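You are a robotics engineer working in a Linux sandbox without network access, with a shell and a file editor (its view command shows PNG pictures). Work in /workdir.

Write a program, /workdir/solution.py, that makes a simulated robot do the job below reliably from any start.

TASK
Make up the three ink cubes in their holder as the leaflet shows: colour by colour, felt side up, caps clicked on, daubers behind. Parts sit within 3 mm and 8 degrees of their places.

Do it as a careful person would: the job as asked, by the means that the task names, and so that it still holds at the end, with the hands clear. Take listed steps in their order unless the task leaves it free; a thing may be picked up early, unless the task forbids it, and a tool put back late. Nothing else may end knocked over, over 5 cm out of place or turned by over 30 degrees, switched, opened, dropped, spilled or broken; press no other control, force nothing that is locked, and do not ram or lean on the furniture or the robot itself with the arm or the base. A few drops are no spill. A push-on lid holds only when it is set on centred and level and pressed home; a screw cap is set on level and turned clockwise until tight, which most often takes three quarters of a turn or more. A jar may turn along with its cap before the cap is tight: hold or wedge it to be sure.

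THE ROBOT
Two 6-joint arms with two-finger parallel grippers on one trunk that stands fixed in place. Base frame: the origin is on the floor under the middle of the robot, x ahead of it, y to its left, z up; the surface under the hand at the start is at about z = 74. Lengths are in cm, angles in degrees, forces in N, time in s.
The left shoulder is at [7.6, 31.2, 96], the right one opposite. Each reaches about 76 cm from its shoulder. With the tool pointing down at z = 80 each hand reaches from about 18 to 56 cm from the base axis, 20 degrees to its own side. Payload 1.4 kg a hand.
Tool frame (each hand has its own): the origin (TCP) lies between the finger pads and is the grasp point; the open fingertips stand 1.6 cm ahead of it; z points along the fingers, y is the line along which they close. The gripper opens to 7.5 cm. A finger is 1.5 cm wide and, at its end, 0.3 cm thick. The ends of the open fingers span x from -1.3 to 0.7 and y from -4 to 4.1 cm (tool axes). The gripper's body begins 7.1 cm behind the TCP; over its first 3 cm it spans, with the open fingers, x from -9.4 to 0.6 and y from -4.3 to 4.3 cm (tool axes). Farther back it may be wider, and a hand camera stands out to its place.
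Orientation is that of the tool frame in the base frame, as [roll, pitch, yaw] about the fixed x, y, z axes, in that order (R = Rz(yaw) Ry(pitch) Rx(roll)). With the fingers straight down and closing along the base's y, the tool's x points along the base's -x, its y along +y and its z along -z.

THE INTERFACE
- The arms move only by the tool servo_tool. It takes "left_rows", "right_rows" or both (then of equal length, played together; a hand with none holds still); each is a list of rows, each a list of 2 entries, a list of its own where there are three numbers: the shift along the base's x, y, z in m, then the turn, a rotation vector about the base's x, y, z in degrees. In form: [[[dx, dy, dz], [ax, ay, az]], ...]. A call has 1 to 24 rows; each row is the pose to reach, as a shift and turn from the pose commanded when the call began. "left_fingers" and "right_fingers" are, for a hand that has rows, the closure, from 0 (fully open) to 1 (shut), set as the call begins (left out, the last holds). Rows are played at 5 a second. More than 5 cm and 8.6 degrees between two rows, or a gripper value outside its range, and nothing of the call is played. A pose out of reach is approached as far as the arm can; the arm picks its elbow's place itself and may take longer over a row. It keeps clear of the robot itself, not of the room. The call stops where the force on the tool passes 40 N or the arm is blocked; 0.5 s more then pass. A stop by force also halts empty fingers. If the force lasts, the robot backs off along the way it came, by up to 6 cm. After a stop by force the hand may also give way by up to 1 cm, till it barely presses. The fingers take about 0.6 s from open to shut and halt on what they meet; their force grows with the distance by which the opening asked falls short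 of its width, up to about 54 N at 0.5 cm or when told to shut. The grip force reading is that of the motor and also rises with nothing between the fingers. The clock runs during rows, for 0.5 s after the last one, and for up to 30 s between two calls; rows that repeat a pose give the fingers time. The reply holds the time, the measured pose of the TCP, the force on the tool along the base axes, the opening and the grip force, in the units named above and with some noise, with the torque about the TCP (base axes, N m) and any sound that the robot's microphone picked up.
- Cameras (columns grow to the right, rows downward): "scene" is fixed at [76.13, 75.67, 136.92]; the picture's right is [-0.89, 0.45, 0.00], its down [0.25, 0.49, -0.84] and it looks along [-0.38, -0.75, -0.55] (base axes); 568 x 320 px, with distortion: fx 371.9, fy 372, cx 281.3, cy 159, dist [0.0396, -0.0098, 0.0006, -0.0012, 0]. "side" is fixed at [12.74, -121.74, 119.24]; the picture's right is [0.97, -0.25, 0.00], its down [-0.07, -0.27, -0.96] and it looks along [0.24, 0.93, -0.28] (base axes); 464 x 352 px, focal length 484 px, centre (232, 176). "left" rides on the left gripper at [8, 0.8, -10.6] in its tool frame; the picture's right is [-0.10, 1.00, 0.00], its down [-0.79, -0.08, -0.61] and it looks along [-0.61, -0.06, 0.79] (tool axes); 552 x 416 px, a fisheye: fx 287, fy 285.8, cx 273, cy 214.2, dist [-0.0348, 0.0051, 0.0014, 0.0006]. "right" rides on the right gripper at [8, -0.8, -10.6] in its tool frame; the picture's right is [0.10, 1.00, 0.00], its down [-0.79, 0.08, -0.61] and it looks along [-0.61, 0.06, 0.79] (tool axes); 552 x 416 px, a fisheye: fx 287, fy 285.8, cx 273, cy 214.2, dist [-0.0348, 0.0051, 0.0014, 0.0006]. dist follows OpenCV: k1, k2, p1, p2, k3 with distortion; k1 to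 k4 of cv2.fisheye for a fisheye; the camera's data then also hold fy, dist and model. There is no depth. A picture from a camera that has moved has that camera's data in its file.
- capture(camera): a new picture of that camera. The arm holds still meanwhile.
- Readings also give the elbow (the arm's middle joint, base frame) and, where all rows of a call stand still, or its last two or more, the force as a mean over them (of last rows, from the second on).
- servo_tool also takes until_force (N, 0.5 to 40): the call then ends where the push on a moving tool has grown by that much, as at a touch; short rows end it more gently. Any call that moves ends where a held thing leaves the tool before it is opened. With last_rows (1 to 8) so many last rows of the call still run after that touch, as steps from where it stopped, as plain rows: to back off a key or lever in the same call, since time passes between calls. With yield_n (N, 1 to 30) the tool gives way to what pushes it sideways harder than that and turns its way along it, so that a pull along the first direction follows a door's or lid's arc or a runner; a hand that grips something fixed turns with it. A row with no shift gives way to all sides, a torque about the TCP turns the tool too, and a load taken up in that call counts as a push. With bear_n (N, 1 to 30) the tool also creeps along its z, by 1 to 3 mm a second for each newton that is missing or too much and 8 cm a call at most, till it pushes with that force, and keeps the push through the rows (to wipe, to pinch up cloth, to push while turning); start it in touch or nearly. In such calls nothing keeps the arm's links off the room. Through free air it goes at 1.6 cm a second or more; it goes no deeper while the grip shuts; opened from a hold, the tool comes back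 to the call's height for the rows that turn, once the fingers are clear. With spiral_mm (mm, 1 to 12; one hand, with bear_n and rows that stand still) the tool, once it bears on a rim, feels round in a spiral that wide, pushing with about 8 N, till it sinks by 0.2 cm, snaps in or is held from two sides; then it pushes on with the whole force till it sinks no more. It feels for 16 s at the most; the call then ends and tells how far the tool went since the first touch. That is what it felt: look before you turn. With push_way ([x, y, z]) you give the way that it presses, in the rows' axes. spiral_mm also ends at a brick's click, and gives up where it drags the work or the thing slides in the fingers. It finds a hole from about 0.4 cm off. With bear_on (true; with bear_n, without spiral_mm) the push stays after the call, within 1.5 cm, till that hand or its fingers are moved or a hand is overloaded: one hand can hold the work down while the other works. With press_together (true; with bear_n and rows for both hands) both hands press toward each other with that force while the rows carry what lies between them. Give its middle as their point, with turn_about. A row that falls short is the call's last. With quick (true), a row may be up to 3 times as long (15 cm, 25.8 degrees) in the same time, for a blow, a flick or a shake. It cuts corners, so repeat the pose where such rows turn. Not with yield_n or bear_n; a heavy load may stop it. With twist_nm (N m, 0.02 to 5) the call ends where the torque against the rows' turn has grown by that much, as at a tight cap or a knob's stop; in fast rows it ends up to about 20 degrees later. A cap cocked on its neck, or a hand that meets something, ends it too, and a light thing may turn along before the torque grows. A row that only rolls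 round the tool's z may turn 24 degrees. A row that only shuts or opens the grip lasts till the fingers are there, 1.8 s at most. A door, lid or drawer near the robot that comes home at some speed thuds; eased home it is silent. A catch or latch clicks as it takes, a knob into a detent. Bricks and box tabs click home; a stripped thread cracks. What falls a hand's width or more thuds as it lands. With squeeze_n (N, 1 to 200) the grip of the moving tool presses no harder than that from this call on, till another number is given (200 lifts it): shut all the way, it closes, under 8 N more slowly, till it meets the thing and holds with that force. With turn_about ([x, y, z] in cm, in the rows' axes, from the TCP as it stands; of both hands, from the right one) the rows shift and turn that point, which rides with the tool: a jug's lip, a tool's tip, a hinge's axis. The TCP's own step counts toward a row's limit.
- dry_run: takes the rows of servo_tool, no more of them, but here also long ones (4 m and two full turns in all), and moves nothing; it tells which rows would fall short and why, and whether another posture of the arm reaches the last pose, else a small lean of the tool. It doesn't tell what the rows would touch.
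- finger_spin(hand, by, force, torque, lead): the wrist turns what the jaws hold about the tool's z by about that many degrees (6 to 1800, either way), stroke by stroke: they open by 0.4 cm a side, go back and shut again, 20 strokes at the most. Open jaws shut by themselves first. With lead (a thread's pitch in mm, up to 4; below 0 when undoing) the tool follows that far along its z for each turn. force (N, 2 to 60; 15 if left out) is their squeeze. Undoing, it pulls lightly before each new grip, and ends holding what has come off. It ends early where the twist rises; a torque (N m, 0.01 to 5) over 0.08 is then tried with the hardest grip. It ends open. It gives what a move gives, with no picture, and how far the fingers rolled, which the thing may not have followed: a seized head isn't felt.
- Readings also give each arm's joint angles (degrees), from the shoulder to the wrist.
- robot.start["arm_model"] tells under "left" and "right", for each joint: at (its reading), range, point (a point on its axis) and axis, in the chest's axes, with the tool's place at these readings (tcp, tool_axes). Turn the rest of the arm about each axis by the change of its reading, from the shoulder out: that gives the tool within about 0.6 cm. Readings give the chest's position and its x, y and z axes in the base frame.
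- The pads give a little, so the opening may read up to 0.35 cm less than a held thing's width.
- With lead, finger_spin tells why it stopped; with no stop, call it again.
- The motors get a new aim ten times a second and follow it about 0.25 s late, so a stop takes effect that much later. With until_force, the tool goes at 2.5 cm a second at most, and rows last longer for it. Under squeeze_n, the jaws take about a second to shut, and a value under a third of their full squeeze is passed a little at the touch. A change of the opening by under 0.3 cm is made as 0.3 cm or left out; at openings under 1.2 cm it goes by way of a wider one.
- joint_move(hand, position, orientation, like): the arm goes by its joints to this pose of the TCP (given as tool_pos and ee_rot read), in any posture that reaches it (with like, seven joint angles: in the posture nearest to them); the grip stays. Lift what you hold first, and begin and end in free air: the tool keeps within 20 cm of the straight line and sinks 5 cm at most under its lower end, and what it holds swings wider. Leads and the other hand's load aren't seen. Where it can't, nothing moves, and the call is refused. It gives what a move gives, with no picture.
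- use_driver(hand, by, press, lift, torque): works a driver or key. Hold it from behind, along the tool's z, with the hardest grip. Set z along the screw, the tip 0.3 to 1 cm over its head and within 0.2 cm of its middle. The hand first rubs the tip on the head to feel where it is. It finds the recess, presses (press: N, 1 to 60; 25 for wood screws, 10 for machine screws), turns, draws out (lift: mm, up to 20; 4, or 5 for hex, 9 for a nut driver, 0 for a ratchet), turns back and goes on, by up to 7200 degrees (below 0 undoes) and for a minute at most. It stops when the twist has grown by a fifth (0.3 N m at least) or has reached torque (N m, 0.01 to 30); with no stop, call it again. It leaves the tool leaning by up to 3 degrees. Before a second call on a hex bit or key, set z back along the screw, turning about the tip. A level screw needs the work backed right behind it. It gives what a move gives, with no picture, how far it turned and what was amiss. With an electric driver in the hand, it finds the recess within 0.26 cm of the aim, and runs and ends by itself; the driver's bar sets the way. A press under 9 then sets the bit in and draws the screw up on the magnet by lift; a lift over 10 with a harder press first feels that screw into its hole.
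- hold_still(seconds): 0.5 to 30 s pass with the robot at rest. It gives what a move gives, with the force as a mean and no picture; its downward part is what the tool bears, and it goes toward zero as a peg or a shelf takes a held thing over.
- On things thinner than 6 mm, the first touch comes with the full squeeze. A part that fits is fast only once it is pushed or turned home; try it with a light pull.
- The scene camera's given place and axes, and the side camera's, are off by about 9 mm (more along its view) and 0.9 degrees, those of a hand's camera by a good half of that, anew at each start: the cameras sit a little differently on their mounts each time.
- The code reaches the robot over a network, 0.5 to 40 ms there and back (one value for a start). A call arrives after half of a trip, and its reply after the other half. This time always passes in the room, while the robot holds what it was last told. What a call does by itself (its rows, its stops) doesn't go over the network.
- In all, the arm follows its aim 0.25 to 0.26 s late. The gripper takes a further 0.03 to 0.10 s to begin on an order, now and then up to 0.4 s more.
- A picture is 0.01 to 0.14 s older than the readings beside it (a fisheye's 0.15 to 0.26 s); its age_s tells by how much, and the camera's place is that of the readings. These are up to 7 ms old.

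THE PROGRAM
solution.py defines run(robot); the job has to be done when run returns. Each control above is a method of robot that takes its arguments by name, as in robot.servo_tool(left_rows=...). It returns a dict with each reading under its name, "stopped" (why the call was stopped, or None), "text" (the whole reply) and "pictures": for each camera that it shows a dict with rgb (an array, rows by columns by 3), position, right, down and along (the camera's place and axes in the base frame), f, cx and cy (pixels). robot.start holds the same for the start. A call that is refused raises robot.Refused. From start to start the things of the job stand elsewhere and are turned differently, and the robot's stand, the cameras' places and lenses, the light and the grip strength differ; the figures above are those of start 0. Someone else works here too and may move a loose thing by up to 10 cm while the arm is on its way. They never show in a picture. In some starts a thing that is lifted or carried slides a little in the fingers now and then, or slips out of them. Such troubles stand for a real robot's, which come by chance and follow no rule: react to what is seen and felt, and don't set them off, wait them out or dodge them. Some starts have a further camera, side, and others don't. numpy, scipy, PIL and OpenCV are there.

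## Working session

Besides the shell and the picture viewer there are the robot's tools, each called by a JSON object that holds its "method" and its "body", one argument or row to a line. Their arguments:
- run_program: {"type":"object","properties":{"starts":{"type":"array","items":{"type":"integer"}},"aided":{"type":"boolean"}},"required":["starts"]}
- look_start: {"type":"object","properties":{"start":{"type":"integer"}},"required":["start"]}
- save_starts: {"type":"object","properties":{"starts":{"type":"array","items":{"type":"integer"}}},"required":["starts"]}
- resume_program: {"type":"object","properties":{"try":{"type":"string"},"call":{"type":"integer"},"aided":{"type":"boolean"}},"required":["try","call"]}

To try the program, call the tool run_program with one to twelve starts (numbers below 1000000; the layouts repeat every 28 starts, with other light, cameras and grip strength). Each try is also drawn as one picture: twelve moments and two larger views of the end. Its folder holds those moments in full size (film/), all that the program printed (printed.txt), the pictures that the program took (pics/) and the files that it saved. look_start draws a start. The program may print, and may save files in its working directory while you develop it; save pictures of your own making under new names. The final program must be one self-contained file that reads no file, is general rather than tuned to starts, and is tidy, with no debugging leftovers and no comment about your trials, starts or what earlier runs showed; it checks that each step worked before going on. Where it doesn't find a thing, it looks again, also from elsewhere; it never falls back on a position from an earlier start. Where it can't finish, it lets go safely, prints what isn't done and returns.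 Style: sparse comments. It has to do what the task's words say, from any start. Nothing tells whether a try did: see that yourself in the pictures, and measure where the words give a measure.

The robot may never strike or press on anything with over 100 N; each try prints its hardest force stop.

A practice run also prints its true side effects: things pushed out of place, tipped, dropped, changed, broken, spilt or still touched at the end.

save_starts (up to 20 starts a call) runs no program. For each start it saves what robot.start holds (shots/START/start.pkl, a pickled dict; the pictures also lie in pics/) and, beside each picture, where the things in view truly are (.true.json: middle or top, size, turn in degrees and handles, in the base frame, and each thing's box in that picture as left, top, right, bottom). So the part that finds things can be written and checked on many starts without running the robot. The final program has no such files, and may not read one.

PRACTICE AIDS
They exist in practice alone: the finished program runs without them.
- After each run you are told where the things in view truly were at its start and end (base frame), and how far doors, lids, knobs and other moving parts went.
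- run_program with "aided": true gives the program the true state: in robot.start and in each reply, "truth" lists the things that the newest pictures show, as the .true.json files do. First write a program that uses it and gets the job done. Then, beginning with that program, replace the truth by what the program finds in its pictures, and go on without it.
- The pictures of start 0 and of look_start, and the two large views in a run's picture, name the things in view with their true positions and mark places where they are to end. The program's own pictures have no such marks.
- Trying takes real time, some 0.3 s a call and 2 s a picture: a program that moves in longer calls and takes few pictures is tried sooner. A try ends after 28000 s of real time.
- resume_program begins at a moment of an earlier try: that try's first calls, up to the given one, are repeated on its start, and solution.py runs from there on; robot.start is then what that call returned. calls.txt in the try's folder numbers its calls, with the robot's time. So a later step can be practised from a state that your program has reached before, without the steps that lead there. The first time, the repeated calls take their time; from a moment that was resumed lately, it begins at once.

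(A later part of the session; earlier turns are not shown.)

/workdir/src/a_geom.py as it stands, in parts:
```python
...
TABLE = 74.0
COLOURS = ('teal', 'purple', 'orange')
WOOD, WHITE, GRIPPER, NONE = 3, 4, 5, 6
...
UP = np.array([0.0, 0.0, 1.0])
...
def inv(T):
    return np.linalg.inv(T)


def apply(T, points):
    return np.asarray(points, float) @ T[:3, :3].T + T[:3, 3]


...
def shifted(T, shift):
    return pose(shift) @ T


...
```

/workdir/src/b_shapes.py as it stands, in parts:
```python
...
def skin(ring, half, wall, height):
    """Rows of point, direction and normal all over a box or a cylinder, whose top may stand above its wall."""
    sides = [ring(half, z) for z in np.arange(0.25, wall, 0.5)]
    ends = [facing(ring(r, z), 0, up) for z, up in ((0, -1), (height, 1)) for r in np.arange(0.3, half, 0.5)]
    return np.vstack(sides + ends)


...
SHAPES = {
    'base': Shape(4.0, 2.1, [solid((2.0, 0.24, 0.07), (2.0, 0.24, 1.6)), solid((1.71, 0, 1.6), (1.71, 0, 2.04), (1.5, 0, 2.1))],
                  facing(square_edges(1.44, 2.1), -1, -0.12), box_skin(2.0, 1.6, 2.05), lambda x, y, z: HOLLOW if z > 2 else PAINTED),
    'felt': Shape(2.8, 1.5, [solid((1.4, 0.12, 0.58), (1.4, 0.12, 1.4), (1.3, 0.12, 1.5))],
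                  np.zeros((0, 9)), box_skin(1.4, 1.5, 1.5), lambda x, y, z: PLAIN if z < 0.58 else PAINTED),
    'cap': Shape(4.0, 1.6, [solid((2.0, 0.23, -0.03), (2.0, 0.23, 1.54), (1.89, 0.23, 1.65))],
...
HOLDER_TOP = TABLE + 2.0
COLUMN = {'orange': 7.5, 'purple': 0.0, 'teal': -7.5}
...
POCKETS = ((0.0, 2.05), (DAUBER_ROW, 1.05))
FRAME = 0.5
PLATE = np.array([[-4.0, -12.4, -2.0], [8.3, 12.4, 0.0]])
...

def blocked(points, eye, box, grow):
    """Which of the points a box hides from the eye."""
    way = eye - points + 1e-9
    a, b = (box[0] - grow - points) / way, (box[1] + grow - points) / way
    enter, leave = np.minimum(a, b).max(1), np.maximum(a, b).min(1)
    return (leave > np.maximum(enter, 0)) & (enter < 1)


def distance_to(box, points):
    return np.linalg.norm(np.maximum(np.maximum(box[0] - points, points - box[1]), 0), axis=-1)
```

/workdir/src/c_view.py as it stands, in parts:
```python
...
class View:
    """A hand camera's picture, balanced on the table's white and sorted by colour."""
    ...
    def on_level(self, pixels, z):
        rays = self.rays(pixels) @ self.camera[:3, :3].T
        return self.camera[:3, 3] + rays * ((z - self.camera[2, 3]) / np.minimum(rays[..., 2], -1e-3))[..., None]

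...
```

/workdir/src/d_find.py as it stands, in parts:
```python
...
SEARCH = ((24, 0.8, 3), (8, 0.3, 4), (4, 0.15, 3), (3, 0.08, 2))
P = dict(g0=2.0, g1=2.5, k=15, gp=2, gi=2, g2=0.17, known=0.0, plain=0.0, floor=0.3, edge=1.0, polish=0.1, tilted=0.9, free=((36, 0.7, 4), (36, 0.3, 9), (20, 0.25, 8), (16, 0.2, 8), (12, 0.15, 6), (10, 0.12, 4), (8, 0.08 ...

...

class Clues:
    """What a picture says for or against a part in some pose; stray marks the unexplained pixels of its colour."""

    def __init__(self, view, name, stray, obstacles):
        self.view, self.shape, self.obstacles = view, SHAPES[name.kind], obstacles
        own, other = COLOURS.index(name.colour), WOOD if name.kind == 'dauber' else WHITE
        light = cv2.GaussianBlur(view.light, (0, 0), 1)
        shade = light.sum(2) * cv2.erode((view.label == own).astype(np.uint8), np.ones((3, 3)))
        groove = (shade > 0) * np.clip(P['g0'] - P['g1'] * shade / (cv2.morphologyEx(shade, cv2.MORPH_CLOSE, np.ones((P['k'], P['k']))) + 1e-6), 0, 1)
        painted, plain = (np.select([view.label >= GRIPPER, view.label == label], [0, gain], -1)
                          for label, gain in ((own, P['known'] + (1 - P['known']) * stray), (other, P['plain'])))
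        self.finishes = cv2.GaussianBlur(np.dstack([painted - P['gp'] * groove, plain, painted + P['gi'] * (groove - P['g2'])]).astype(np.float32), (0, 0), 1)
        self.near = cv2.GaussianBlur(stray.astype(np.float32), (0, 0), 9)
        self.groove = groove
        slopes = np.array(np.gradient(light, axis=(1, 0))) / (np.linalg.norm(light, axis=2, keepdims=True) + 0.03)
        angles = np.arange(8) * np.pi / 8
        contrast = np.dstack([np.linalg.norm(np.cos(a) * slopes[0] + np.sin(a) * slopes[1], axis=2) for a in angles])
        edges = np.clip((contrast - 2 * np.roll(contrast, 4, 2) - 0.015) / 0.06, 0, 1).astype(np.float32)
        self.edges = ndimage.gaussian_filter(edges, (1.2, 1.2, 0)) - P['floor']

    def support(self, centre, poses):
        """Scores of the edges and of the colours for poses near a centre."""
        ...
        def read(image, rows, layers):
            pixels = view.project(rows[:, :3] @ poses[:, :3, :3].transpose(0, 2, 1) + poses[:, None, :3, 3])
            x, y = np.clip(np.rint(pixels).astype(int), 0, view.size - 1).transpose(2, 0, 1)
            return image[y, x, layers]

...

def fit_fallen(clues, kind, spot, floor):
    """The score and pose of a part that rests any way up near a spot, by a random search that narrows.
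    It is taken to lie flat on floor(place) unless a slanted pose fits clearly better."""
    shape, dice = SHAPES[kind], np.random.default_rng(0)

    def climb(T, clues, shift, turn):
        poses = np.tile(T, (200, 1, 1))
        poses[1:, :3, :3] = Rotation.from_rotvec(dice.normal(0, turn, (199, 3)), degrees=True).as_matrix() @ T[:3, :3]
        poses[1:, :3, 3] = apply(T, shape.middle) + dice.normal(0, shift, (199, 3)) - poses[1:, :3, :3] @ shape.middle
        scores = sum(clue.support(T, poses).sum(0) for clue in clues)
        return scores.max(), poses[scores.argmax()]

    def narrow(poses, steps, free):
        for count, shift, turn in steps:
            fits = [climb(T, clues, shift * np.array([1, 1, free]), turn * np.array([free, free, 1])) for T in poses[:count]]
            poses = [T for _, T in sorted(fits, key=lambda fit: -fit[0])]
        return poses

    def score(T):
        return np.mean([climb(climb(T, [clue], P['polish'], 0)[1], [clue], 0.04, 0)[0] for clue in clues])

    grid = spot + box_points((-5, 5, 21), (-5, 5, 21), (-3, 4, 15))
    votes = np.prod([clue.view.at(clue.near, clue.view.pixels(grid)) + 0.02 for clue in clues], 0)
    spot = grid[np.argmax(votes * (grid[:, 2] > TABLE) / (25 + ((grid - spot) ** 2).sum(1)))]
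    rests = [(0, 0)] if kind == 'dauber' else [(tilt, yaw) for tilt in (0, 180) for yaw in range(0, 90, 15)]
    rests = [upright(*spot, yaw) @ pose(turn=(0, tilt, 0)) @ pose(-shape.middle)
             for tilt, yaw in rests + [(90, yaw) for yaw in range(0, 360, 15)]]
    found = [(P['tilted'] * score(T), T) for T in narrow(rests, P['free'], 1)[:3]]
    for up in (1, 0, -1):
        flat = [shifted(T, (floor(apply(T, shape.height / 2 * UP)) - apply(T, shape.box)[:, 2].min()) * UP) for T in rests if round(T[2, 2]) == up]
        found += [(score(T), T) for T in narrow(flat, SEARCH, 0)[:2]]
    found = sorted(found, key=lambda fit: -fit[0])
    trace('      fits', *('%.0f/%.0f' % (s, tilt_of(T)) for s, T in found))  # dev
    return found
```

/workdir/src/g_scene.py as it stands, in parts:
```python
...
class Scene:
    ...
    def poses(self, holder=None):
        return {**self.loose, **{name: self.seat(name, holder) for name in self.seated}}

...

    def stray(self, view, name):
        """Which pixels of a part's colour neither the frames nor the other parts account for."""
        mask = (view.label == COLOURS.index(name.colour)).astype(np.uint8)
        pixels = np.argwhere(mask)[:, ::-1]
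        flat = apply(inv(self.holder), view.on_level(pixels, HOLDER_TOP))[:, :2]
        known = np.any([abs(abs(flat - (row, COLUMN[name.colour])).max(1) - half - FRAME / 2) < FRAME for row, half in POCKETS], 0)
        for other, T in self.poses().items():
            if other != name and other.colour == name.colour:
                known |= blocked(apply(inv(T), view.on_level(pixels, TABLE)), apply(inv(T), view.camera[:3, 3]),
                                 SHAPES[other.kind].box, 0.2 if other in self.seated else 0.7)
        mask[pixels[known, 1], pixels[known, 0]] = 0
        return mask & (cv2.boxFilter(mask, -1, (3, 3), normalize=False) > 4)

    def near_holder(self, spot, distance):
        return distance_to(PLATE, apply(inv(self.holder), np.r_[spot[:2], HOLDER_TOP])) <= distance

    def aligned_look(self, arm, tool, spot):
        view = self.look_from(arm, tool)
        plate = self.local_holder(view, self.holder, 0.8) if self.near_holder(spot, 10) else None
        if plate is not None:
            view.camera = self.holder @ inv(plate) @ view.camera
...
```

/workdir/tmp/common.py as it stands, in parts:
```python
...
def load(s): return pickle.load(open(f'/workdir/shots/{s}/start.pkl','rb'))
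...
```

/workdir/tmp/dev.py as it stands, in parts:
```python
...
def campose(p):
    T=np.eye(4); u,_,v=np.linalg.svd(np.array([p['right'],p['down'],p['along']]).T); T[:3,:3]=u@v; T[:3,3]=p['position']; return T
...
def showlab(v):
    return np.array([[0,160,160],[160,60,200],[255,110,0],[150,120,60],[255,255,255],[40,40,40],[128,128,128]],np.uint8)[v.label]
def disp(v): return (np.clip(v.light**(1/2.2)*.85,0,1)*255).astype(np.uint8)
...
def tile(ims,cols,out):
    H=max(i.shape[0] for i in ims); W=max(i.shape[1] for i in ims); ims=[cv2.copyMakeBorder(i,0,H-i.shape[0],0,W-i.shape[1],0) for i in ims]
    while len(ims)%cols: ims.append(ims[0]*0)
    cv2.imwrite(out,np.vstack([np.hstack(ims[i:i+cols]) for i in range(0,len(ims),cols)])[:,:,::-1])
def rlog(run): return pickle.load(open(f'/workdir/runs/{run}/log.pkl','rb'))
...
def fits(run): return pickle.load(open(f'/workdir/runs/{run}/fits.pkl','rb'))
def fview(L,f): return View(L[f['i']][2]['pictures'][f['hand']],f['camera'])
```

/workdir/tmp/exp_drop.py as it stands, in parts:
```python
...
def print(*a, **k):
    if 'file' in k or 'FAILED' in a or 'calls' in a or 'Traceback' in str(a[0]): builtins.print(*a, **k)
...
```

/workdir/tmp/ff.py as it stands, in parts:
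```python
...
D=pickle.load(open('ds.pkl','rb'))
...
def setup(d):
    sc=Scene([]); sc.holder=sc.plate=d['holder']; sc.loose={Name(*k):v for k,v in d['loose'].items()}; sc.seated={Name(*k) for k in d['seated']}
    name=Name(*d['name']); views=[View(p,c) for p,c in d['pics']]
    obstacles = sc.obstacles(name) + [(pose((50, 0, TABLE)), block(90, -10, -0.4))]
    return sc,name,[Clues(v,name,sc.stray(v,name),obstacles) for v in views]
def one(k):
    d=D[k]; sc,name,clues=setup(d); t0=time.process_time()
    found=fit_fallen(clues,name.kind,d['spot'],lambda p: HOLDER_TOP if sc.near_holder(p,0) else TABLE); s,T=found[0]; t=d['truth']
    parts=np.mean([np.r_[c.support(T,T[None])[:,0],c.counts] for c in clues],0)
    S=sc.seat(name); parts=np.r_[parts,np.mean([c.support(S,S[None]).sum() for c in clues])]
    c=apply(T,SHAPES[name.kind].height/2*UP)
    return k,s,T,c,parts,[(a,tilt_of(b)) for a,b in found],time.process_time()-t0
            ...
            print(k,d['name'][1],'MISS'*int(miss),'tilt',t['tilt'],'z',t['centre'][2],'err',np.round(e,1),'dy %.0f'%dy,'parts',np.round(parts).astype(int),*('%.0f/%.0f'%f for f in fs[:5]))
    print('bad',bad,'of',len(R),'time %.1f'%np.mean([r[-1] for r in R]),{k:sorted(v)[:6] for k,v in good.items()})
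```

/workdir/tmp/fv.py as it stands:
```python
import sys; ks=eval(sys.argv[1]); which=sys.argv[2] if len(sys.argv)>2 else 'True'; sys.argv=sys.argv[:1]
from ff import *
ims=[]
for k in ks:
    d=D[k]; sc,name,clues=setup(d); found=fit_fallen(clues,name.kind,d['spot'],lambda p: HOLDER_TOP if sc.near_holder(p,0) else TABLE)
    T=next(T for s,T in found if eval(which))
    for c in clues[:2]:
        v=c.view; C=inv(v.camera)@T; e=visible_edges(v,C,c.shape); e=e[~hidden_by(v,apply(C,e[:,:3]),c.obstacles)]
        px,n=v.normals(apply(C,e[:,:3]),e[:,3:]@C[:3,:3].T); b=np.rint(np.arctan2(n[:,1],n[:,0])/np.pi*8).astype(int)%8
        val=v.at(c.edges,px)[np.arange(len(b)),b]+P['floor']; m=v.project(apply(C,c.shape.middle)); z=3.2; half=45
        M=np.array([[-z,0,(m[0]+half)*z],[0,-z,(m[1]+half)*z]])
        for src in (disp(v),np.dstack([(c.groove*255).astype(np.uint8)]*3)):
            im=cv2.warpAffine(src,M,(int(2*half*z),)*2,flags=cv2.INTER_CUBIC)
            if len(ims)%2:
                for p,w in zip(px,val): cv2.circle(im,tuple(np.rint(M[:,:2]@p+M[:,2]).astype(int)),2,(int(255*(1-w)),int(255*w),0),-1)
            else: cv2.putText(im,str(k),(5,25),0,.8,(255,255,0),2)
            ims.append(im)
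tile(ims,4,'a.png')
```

```bash
cd /workdir/tmp && python - <<'E'
import pickle
R=pickle.load(open('ff.pkl','rb')); D=pickle.load(open('ds.pkl','rb'))
print([(k,D[k]['name'][1],round(s),D[k]['truth']['tilt'],p.round().astype(int).tolist()) for k,s,T,c,p,fs,dt in R if s<22 and s>2.5])
E
sed -i "s/e=visible_edges(v,C,c.shape)/e=np.vstack([outline(v,C,np.vstack(c.shape.pieces)),facing_lines(C,c.shape)])/; s/np.dstack(\[(c.groove\*255).astype(np.uint8)\]\*3)/np.dstack([(np.clip(c.edges.max(2)+.3,0,1)*255).astype(np.uint8),(c.finishes[...,0]*127+127).clip(0,255).astype(np.uint8),(c.finishes[...,1]*127+127).clip(0,255).astype(np.uint8)])/" fv.py; python fv.py "[117,116,34,63]"
```

```text
[(10, 'felt', 18, 180, [10, 7, 26, 30, -3]), (11, 'felt', 16, 180, [10, 7, 25, 33, -3]), (31, 'dauber', 18, 88, [14, 3, 46, 29, -24]), (34, 'dauber', 16, 84, [10, 4, 53, 32, -23]), (63, 'felt', 8, 16, [9, -2, 40, 34, 2]), (76, 'dauber', 12, 84, [11, 1, 49, 27, -25]), (78, 'dauber', 14, 88, [8, 6, 43, 23, -21]), (79, 'dauber', 8, 88, [6, 3, 38, 22, -25]), (80, 'dauber', 18, 88, [10, 4, 54, 34, -23]), (81, 'dauber', 19, 88, [11, 4, 54, 34, -24]), (97, 'felt', 3, 0, [7, -5, 35, 34, 3]), (116, 'dauber', 20, 67, [19, 2, 46, 29, -15]), (117, 'dauber', 7, 84, [0, 7, 29, 20, -23]), (128, 'felt', 12, 5, [14, -1, 40, 35, -12]), (132, 'felt', 15, 90, [6, 8, 25, 24, -14])]
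```

View /workdir/tmp/a.png

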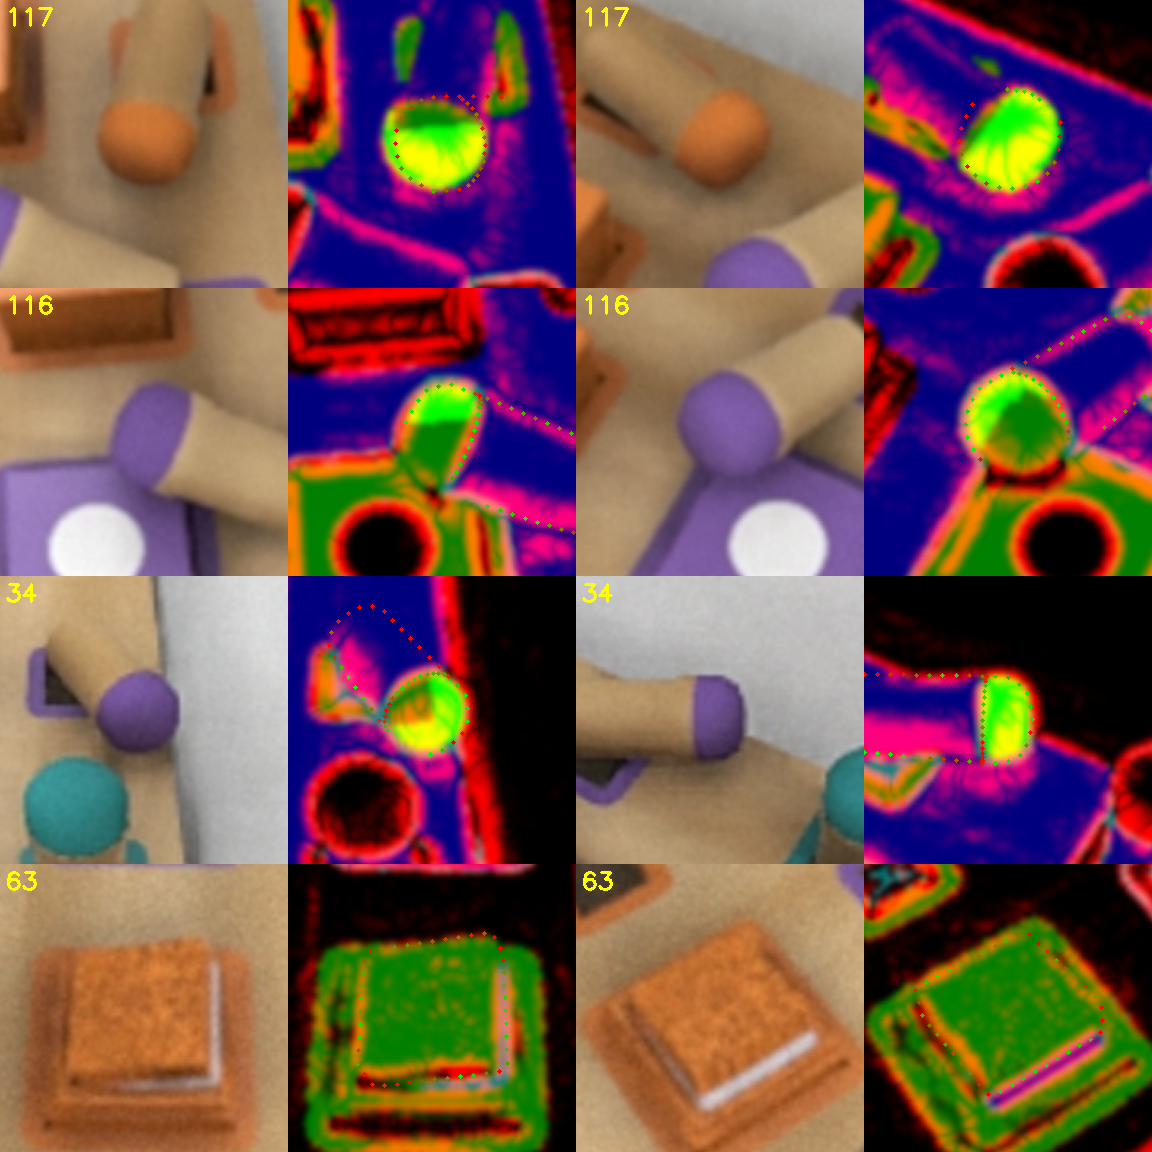

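```bash
cd /workdir && python - <<'E'
p='src/b_shapes.py'; s=open(p).read()
s=s.replace('''def blocked(''','''def off_pockets(points):
    """How far points (holder's frame) are outside each colour's pockets."""
    return {colour: np.min([abs(points[..., :2] - (x, y)).max(-1) - half for x, half in POCKETS], 0) for colour, y in COLUMN.items()}


def ground(holder, points):
    """The height of the table, the holder or a pocket's floor at the points."""
    local = apply(inv(holder), points)
    over = ((local > PLATE[0] + 0.4) & (local < PLATE[1] - 0.4))[..., :2].all(-1)
    return np.where(over, HOLDER_TOP - 0.75 * (np.min(list(off_pockets(local).values()), 0) < 0.3), TABLE)


def blocked(''')
open(p,'w').write(s)
p='src/g_scene.py'; s=open(p).read()
a=s.index("    def stray("); b=s.index("    def near_holder")
s=s[:a]+'''    def stray(self, view, name):
        """Which pixels in a part's colour or its plain colour neither the ground nor the other parts account for."""
        own, plain = (view.label == label for label in labels_of(name))
        pixels = np.argwhere(own | plain)
        own, eye = own[own | plain], view.camera[:3, 3]
        ends = view.on_level(pixels[:, ::-1], TABLE)

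        def behind(T, box, grow):
            return blocked(apply(inv(T), ends), apply(inv(T), eye), box, grow)

        framed = abs(off_pockets(apply(inv(self.holder), view.on_level(pixels[:, ::-1], HOLDER_TOP)))[name.colour] - FRAME / 2) < FRAME
        known = np.where(own, framed, behind(self.holder, PLATE, 0.4) if name.kind == 'dauber' else ~behind(self.holder, PLATE, -0.4))
        for other, T in self.poses().items():
            if other != name and (other.colour == name.colour or other.kind == name.kind):
                known |= behind(T, SHAPES[other.kind].box, 0.2 if other in self.seated else 0.7) & (own == (other.colour == name.colour))
        mask = np.zeros(view.label.shape, np.uint8)
        mask[tuple(pixels[~known].T)] = 1
        return mask & (cv2.boxFilter(mask, -1, (3, 3), normalize=False) > 4)

'''+s[b:]
open(p,'w').write(s)
p='src/d_find.py'; s=open(p).read()
s=s.replace('''class Clues:''','''def labels_of(name):
    return COLOURS.index(name.colour), WOOD if name.kind == 'dauber' else WHITE


class Clues:''')
s=s.replace("        own, other = COLOURS.index(name.colour), WOOD if name.kind == 'dauber' else WHITE\n","        own = view.label == COLOURS.index(name.colour)\n")
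s=s.replace("cv2.erode((view.label == own).astype(np.uint8)","cv2.erode(own.astype(np.uint8)")
s=s.replace('''[0, gain], -1)
                          for label, gain in ((own, P['known'] + (1 - P['known']) * stray), (other, P['plain'])))''','''[0, stray], -1) for label in labels_of(name))''')
s=s.replace("cv2.GaussianBlur(stray.astype(np.float32), (0, 0), 9)","cv2.GaussianBlur(np.float32(stray & own), (0, 0), 9)")
s=s.replace("def fit_fallen(clues, kind, spot, floor):","def fit_fallen(clues, kind, spot, holder):").replace("lie flat on floor(place) unless","lie flat on the table or the holder unless")
s=s.replace('''        scores = sum(clue.support(T, poses).sum(0) for clue in clues)
''','''        points = shape.skin[::5, :3] @ poses[:, :3, :3].transpose(0, 2, 1) + poses[:, None, :3, 3]
        scores = np.mean([clue.support(T, poses).sum(0) for clue in clues], 0)
        scores -= P['sunk'] * np.maximum(ground(holder, points) - points[..., 2] - 0.3, 0).max(1)
''')
s=s.replace('''    for up in (1, 0, -1):
        flat = [shifted(T, (floor(apply(T, shape.height / 2 * UP)) - apply(T, shape.box)[:, 2].min()) * UP) for T in rests if round(T[2, 2]) == up]
        found += [(score(T), T) for T in narrow(flat, SEARCH, 0)[:2]]
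''','''    for level in (TABLE, HOLDER_TOP)[:1 + (distance_to(PLATE, apply(inv(holder), spot)) < 4)]:
        for up in (1, 0, -1):
            flat = [shifted(T, (level - apply(T, shape.box)[:, 2].min()) * UP) for T in rests if round(T[2, 2]) == up]
            found += [(score(T), T) for T in narrow(flat, SEARCH, 0)[:2]]
''')
s=s.replace("P = dict(","P = dict(sunk=10, ").replace("(TABLE, HOLDER_TOP)[:1 + (distance_to(PLATE, apply(inv(holder), spot)) < 4)]","(TABLE, HOLDER_TOP)[:1 + int(distance_to(PLATE, apply(inv(holder), spot)) < 4)]")
open(p,'w').write(s)
for p in ('tmp/ff.py','tmp/fv.py'):
    s=open(p).read()
    s=s.replace("lambda p: HOLDER_TOP if sc.near_holder(p,0) else TABLE","sc.holder")
    s=s.replace("    print('bad',","    print([(k,D[k]['name'][1][0],round(s),D[k]['truth']['tilt'],round(p[4])) for k,s,T,c,p,fs,dt in R if 2.5<s<22])\n    print('bad',")
    open(p,'w').write(s)
E
cd tmp; export OMP_NUM_THREADS=1 OPENBLAS_NUM_THREADS=1; timeout 570 python ff.py ""
```

```text
multiprocessing.pool.RemoteTraceback: 
"""
Traceback (most recent call last):
  File "/workdir/tmp/ff.py", line 13, in one
    d=D[k]; sc,name,clues=setup(d); t0=time.process_time()
                          ~~~~~^^^
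  File "/workdir/tmp/ff.py", line 11, in setup
    return sc,name,[Clues(v,name,sc.stray(v,name),obstacles) for v in views]
                    ~~~~~^^^^^^^^^^^^^^^^^^^^^^^^^^^^^^^^^^^
  File "sol", line 568, in __init__
  File "sol", line 568, in <genexpr>
TypeError: Cannot cast array data from dtype('int64') to dtype('uint8') according to the rule 'same_kind'
"""

The above exception was the direct cause of the following exception:

Traceback (most recent call last):
  File "/workdir/tmp/ff.py", line 21, in <module>
    R=mp.Pool(2).map(one,ks); pickle.dump(R,open('ff.pkl','wb')); bad=0; good={k:[] for k in KINDS}
TypeError: Cannot cast array data from dtype('int64') to dtype('uint8') according to the rule 'same_kind'
```

```bash
cd /workdir && sed -i 's/\[0, stray\], -1)/[0.0, stray], -1.0)/' src/d_find.py; cd tmp; export OMP_NUM_THREADS=1 OPENBLAS_NUM_THREADS=1; timeout 570 python ff.py "" 2>&1 | tail -22
```

```text
8 felt MISS tilt 180 z 74.7 err [4.5 9.4 2. ] dy 0 parts [  8 -14  21  35 -12] -0/0 -4/86 -5/0 -5/9 -5/93
9 felt MISS tilt 180 z 74.7 err [4.5 9.6 2. ] dy 0 parts [  6 -13  19  34 -14] 2/0 1/0 0/22 0/31 -0/37
10 felt MISS tilt 180 z 74.7 err [32.3 -3.6  3.8] dy 0 parts [10  7 26 30 -3] 18/68 13/102 12/103 -8/180 -9/90
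11 felt MISS tilt 180 z 74.7 err [32.2 -3.9  3.9] dy 0 parts [10  7 25 33 -3] 16/74 15/69 15/80 -9/90 -9/90
seat? 40 base 8 77.0 35 62
93 base  tilt 12 z 76.7 err [-0.4  0.1  0.3] dy 3 parts [ 8 31 52 58 42] 49/0 48/0 43/0 41/0 29/58
97 felt  tilt 0 z 77.4 err [ 0.  -0.2  0.2] dy 2 parts [ 8 -5 35 33  3] 5/15 3/15 3/22 0/0 -0/0
107 cap MISS tilt 180 z 76.8 err [-0.6 -0.3  1.6] dy 0 parts [  8  26  39  36 -27] 33/145 32/145 32/143 4/90 4/90
130 felt MISS tilt 90 z 75.4 err [10.4 -7.1  0.9] dy 0 parts [  3  -4  12  10 -12] 1/9 -1/47 -2/0 -5/36 -5/0
131 felt MISS tilt 90 z 75.4 err [10.5 -7.2  0.6] dy 0 parts [  5  -2   9   9 -12] 3/20 2/0 0/5 -1/37 -2/0
147 dauber MISS tilt 88 z 75.1 err [-16.5   4.1   2. ] dy 0 parts [  2  -8  57  32 -18] -0/90 -0/121 -1/90 -3/124 -3/117
148 dauber MISS tilt 88 z 75.1 err [-17.8   3.8   1.6] dy 0 parts [  3  -5  29  23 -20] 0/90 0/90 0/90 -0/92 -1/97
[(10, 'f', 18, 180, -3), (11, 'f', 16, 180, -3), (34, 'd', 16, 84, -23), (37, 'd', 21, 0, -22), (63, 'f', 9, 16, 2), (76, 'd', 12, 84, -25), (97, 'f', 5, 0, 3), (116, 'd', 20, 67, -15), (117, 'd', 8, 84, -23), (128, 'f', 14, 5, -12), (131, 'f', 3, 90, -12), (132, 'f', 15, 90, -14)]
bad 2 of 150 time 3.0 {'base': [37, 43, 47, 49, 50, 50], 'felt': [9, 14, 15, 26, 29, 36], 'cap': [38, 47, 47, 50, 51, 53], 'dauber': [8, 12, 16, 20, 21, 23]}
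```

```bash
cd /workdir/tmp && grep -A22 'teal felt' ../runs/026_start2/trace.txt | grep -v '^\.' | head -5 | cut -c1-120; grep -E 'strays' ../runs/026_start2/trace.txt | sed -n '9,22p' | cut -c1-100; python - <<'E'
from dev import *
L=rlog('026_start2'); ims=[]
for i in range(366,440):
    if L[i][0]!='capture': continue
    pic=list(L[i][2]['pictures'].values())[0]; v=View(pic,campose(pic)); c=v.pixels(np.array([41.2,-23,74.7]))
    if not (0<c[0]<552 and 0<c[1]<416) or (inv(v.camera)@[41.2,-23,74.7,1])[2]<0: continue
    half=36;z=2.0;M=np.array([[-z,0,(c[0]+half)*z],[0,-z,(c[1]+half)*z]],float)
    for src in (disp(v),showlab(v)):
        im=cv2.warpAffine(src,M,(int(2*half*z),)*2,flags=cv2.INTER_NEAREST); cv2.putText(im,str(i),(2,14),0,.5,(255,0,0),1); ims.append(im)
tile(ims[:32],8,'a.png')
E
```

```text
  346 teal felt
  349   pick right [ 49.68 -26.52  76.59] heading 27 pitch 5 open 4.6 cost 1.8
  364   DROP holder [ 46.19 -16.31  81.81]
--
  416   FAILED teal felt
  368    strays [ 46.21 -16.32]
  388    strays [ 46.38 -13.01  78.54 -29.10]
  409    strays [ 77.55 -26.18]
  460    strays [ 46.22 -32.16  53.28  -4.15  77.80 -21.57]
  484    strays [ 48.08 -33.87  53.67  -4.49  77.66 -22.25]
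  508    strays [ 47.97 -34.07  53.62  -4.23  77.36 -22.49]
  534    strays [ 47.79 -34.00  53.49  -4.18  77.74 -22.50]
  559    strays [ 45.92 -25.97]
  611    strays [ 52.89  -1.67  49.19  -2.35  78.00 -19.85]
  641    strays [ 29.94  -0.39  77.75 -18.69]
  668    strays [30.06  0.11]
  694    strays [ 30.34  -4.41  79.62 -19.21]
  719    strays [ 30.28  -0.10  78.02 -18.78]
  750    strays [ 30.13  -4.15  79.68 -19.22]
```

View /workdir/tmp/a.png

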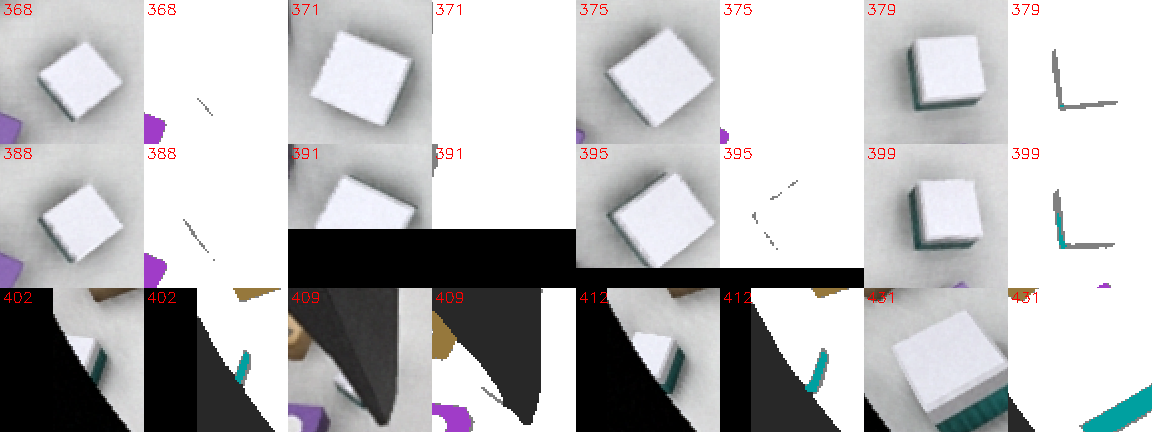

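```bash
cd /workdir/tmp && cat > t1.py <<'E'
from dev import *
ims=[]
for run,idx in (('026_start2',(368,379,409)),('025_start23',(579,583,651)),('025_start14',(389,)),('026_start10',(30,)),('026_start13',(20,))):
    L=rlog(run)
    for i in idx:
        while L[i][0]!='capture': i+=1
        pic=list(L[i][2]['pictures'].values())[0]; v=View(pic,campose(pic))
        g=cv2.GaussianBlur(v.light.min(2),(0,0),1); op=cv2.morphologyEx(g,cv2.MORPH_OPEN,cv2.getStructuringElement(cv2.MORPH_ELLIPSE,(55,55)))
        m=(g>1.35*op)&(g>0.95)&(v.label==WHITE); im=disp(v).copy(); im[m]=(255,0,0); ims.append(cv2.resize(im,None,fx=.7,fy=.7,interpolation=cv2.INTER_AREA))
tile(ims,3,'a.png')
E
python t1.py
```

```text
(no output)
```

View /workdir/tmp/a.png

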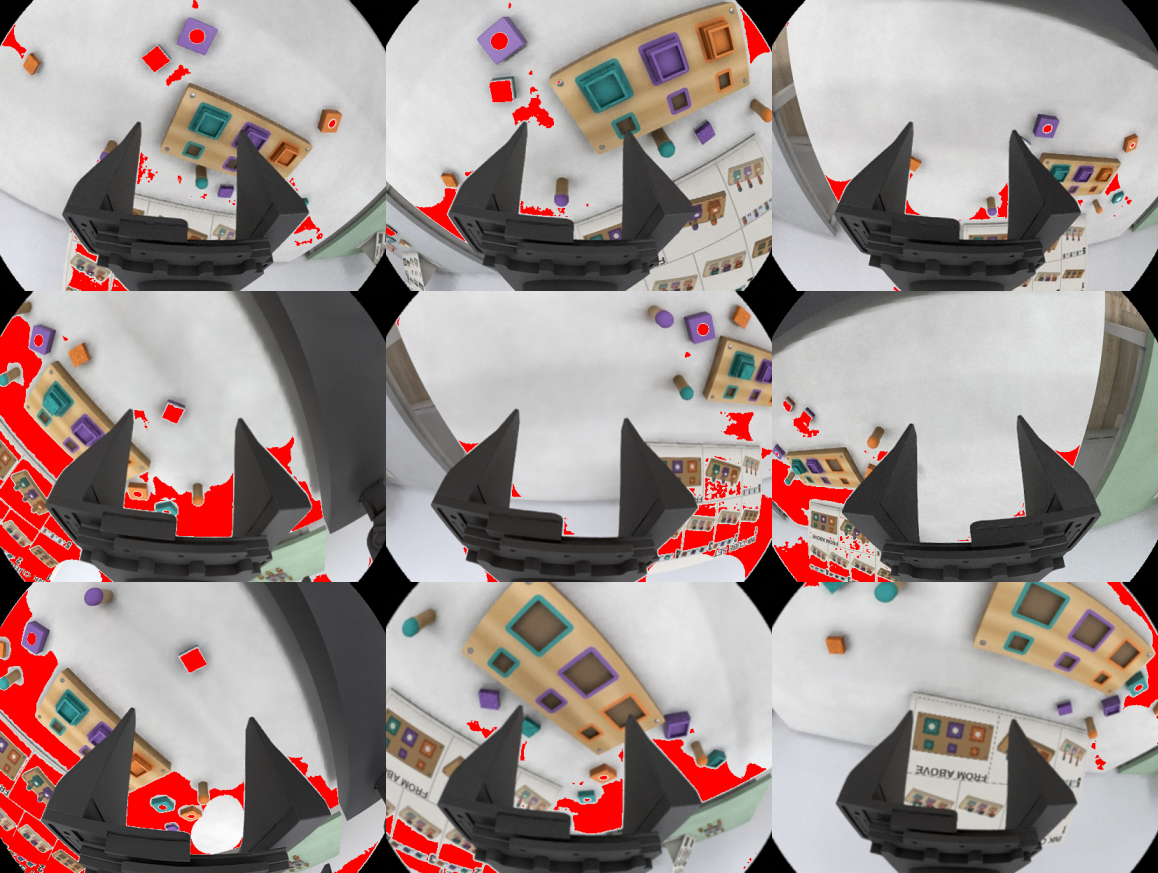

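```bash
cd /workdir/tmp && python - <<'E'
s=open('t1.py').read()
a=s.index("        g=cv2"); b=s.index("im=disp")
s=s[:a]+'''        g=np.log(cv2.GaussianBlur(v.light.min(2),(0,0),1)+.05)
        flat=np.uint8((np.hypot(*np.gradient(g))<0.03)&(v.label==WHITE))
        _,blobs,stats,mid=cv2.connectedComponentsWithStats(flat,connectivity=4)
        size=stats[:,4]*(np.linalg.norm(v.on_level(mid,TABLE+1.5)-v.camera[:3,3],axis=1)/v.focal[0])**2
        m=((size>2)&(size<10))[blobs]; '''+s[b:]
open('t1.py','w').write(s)
E
python t1.py
```

```text
(no output)
```

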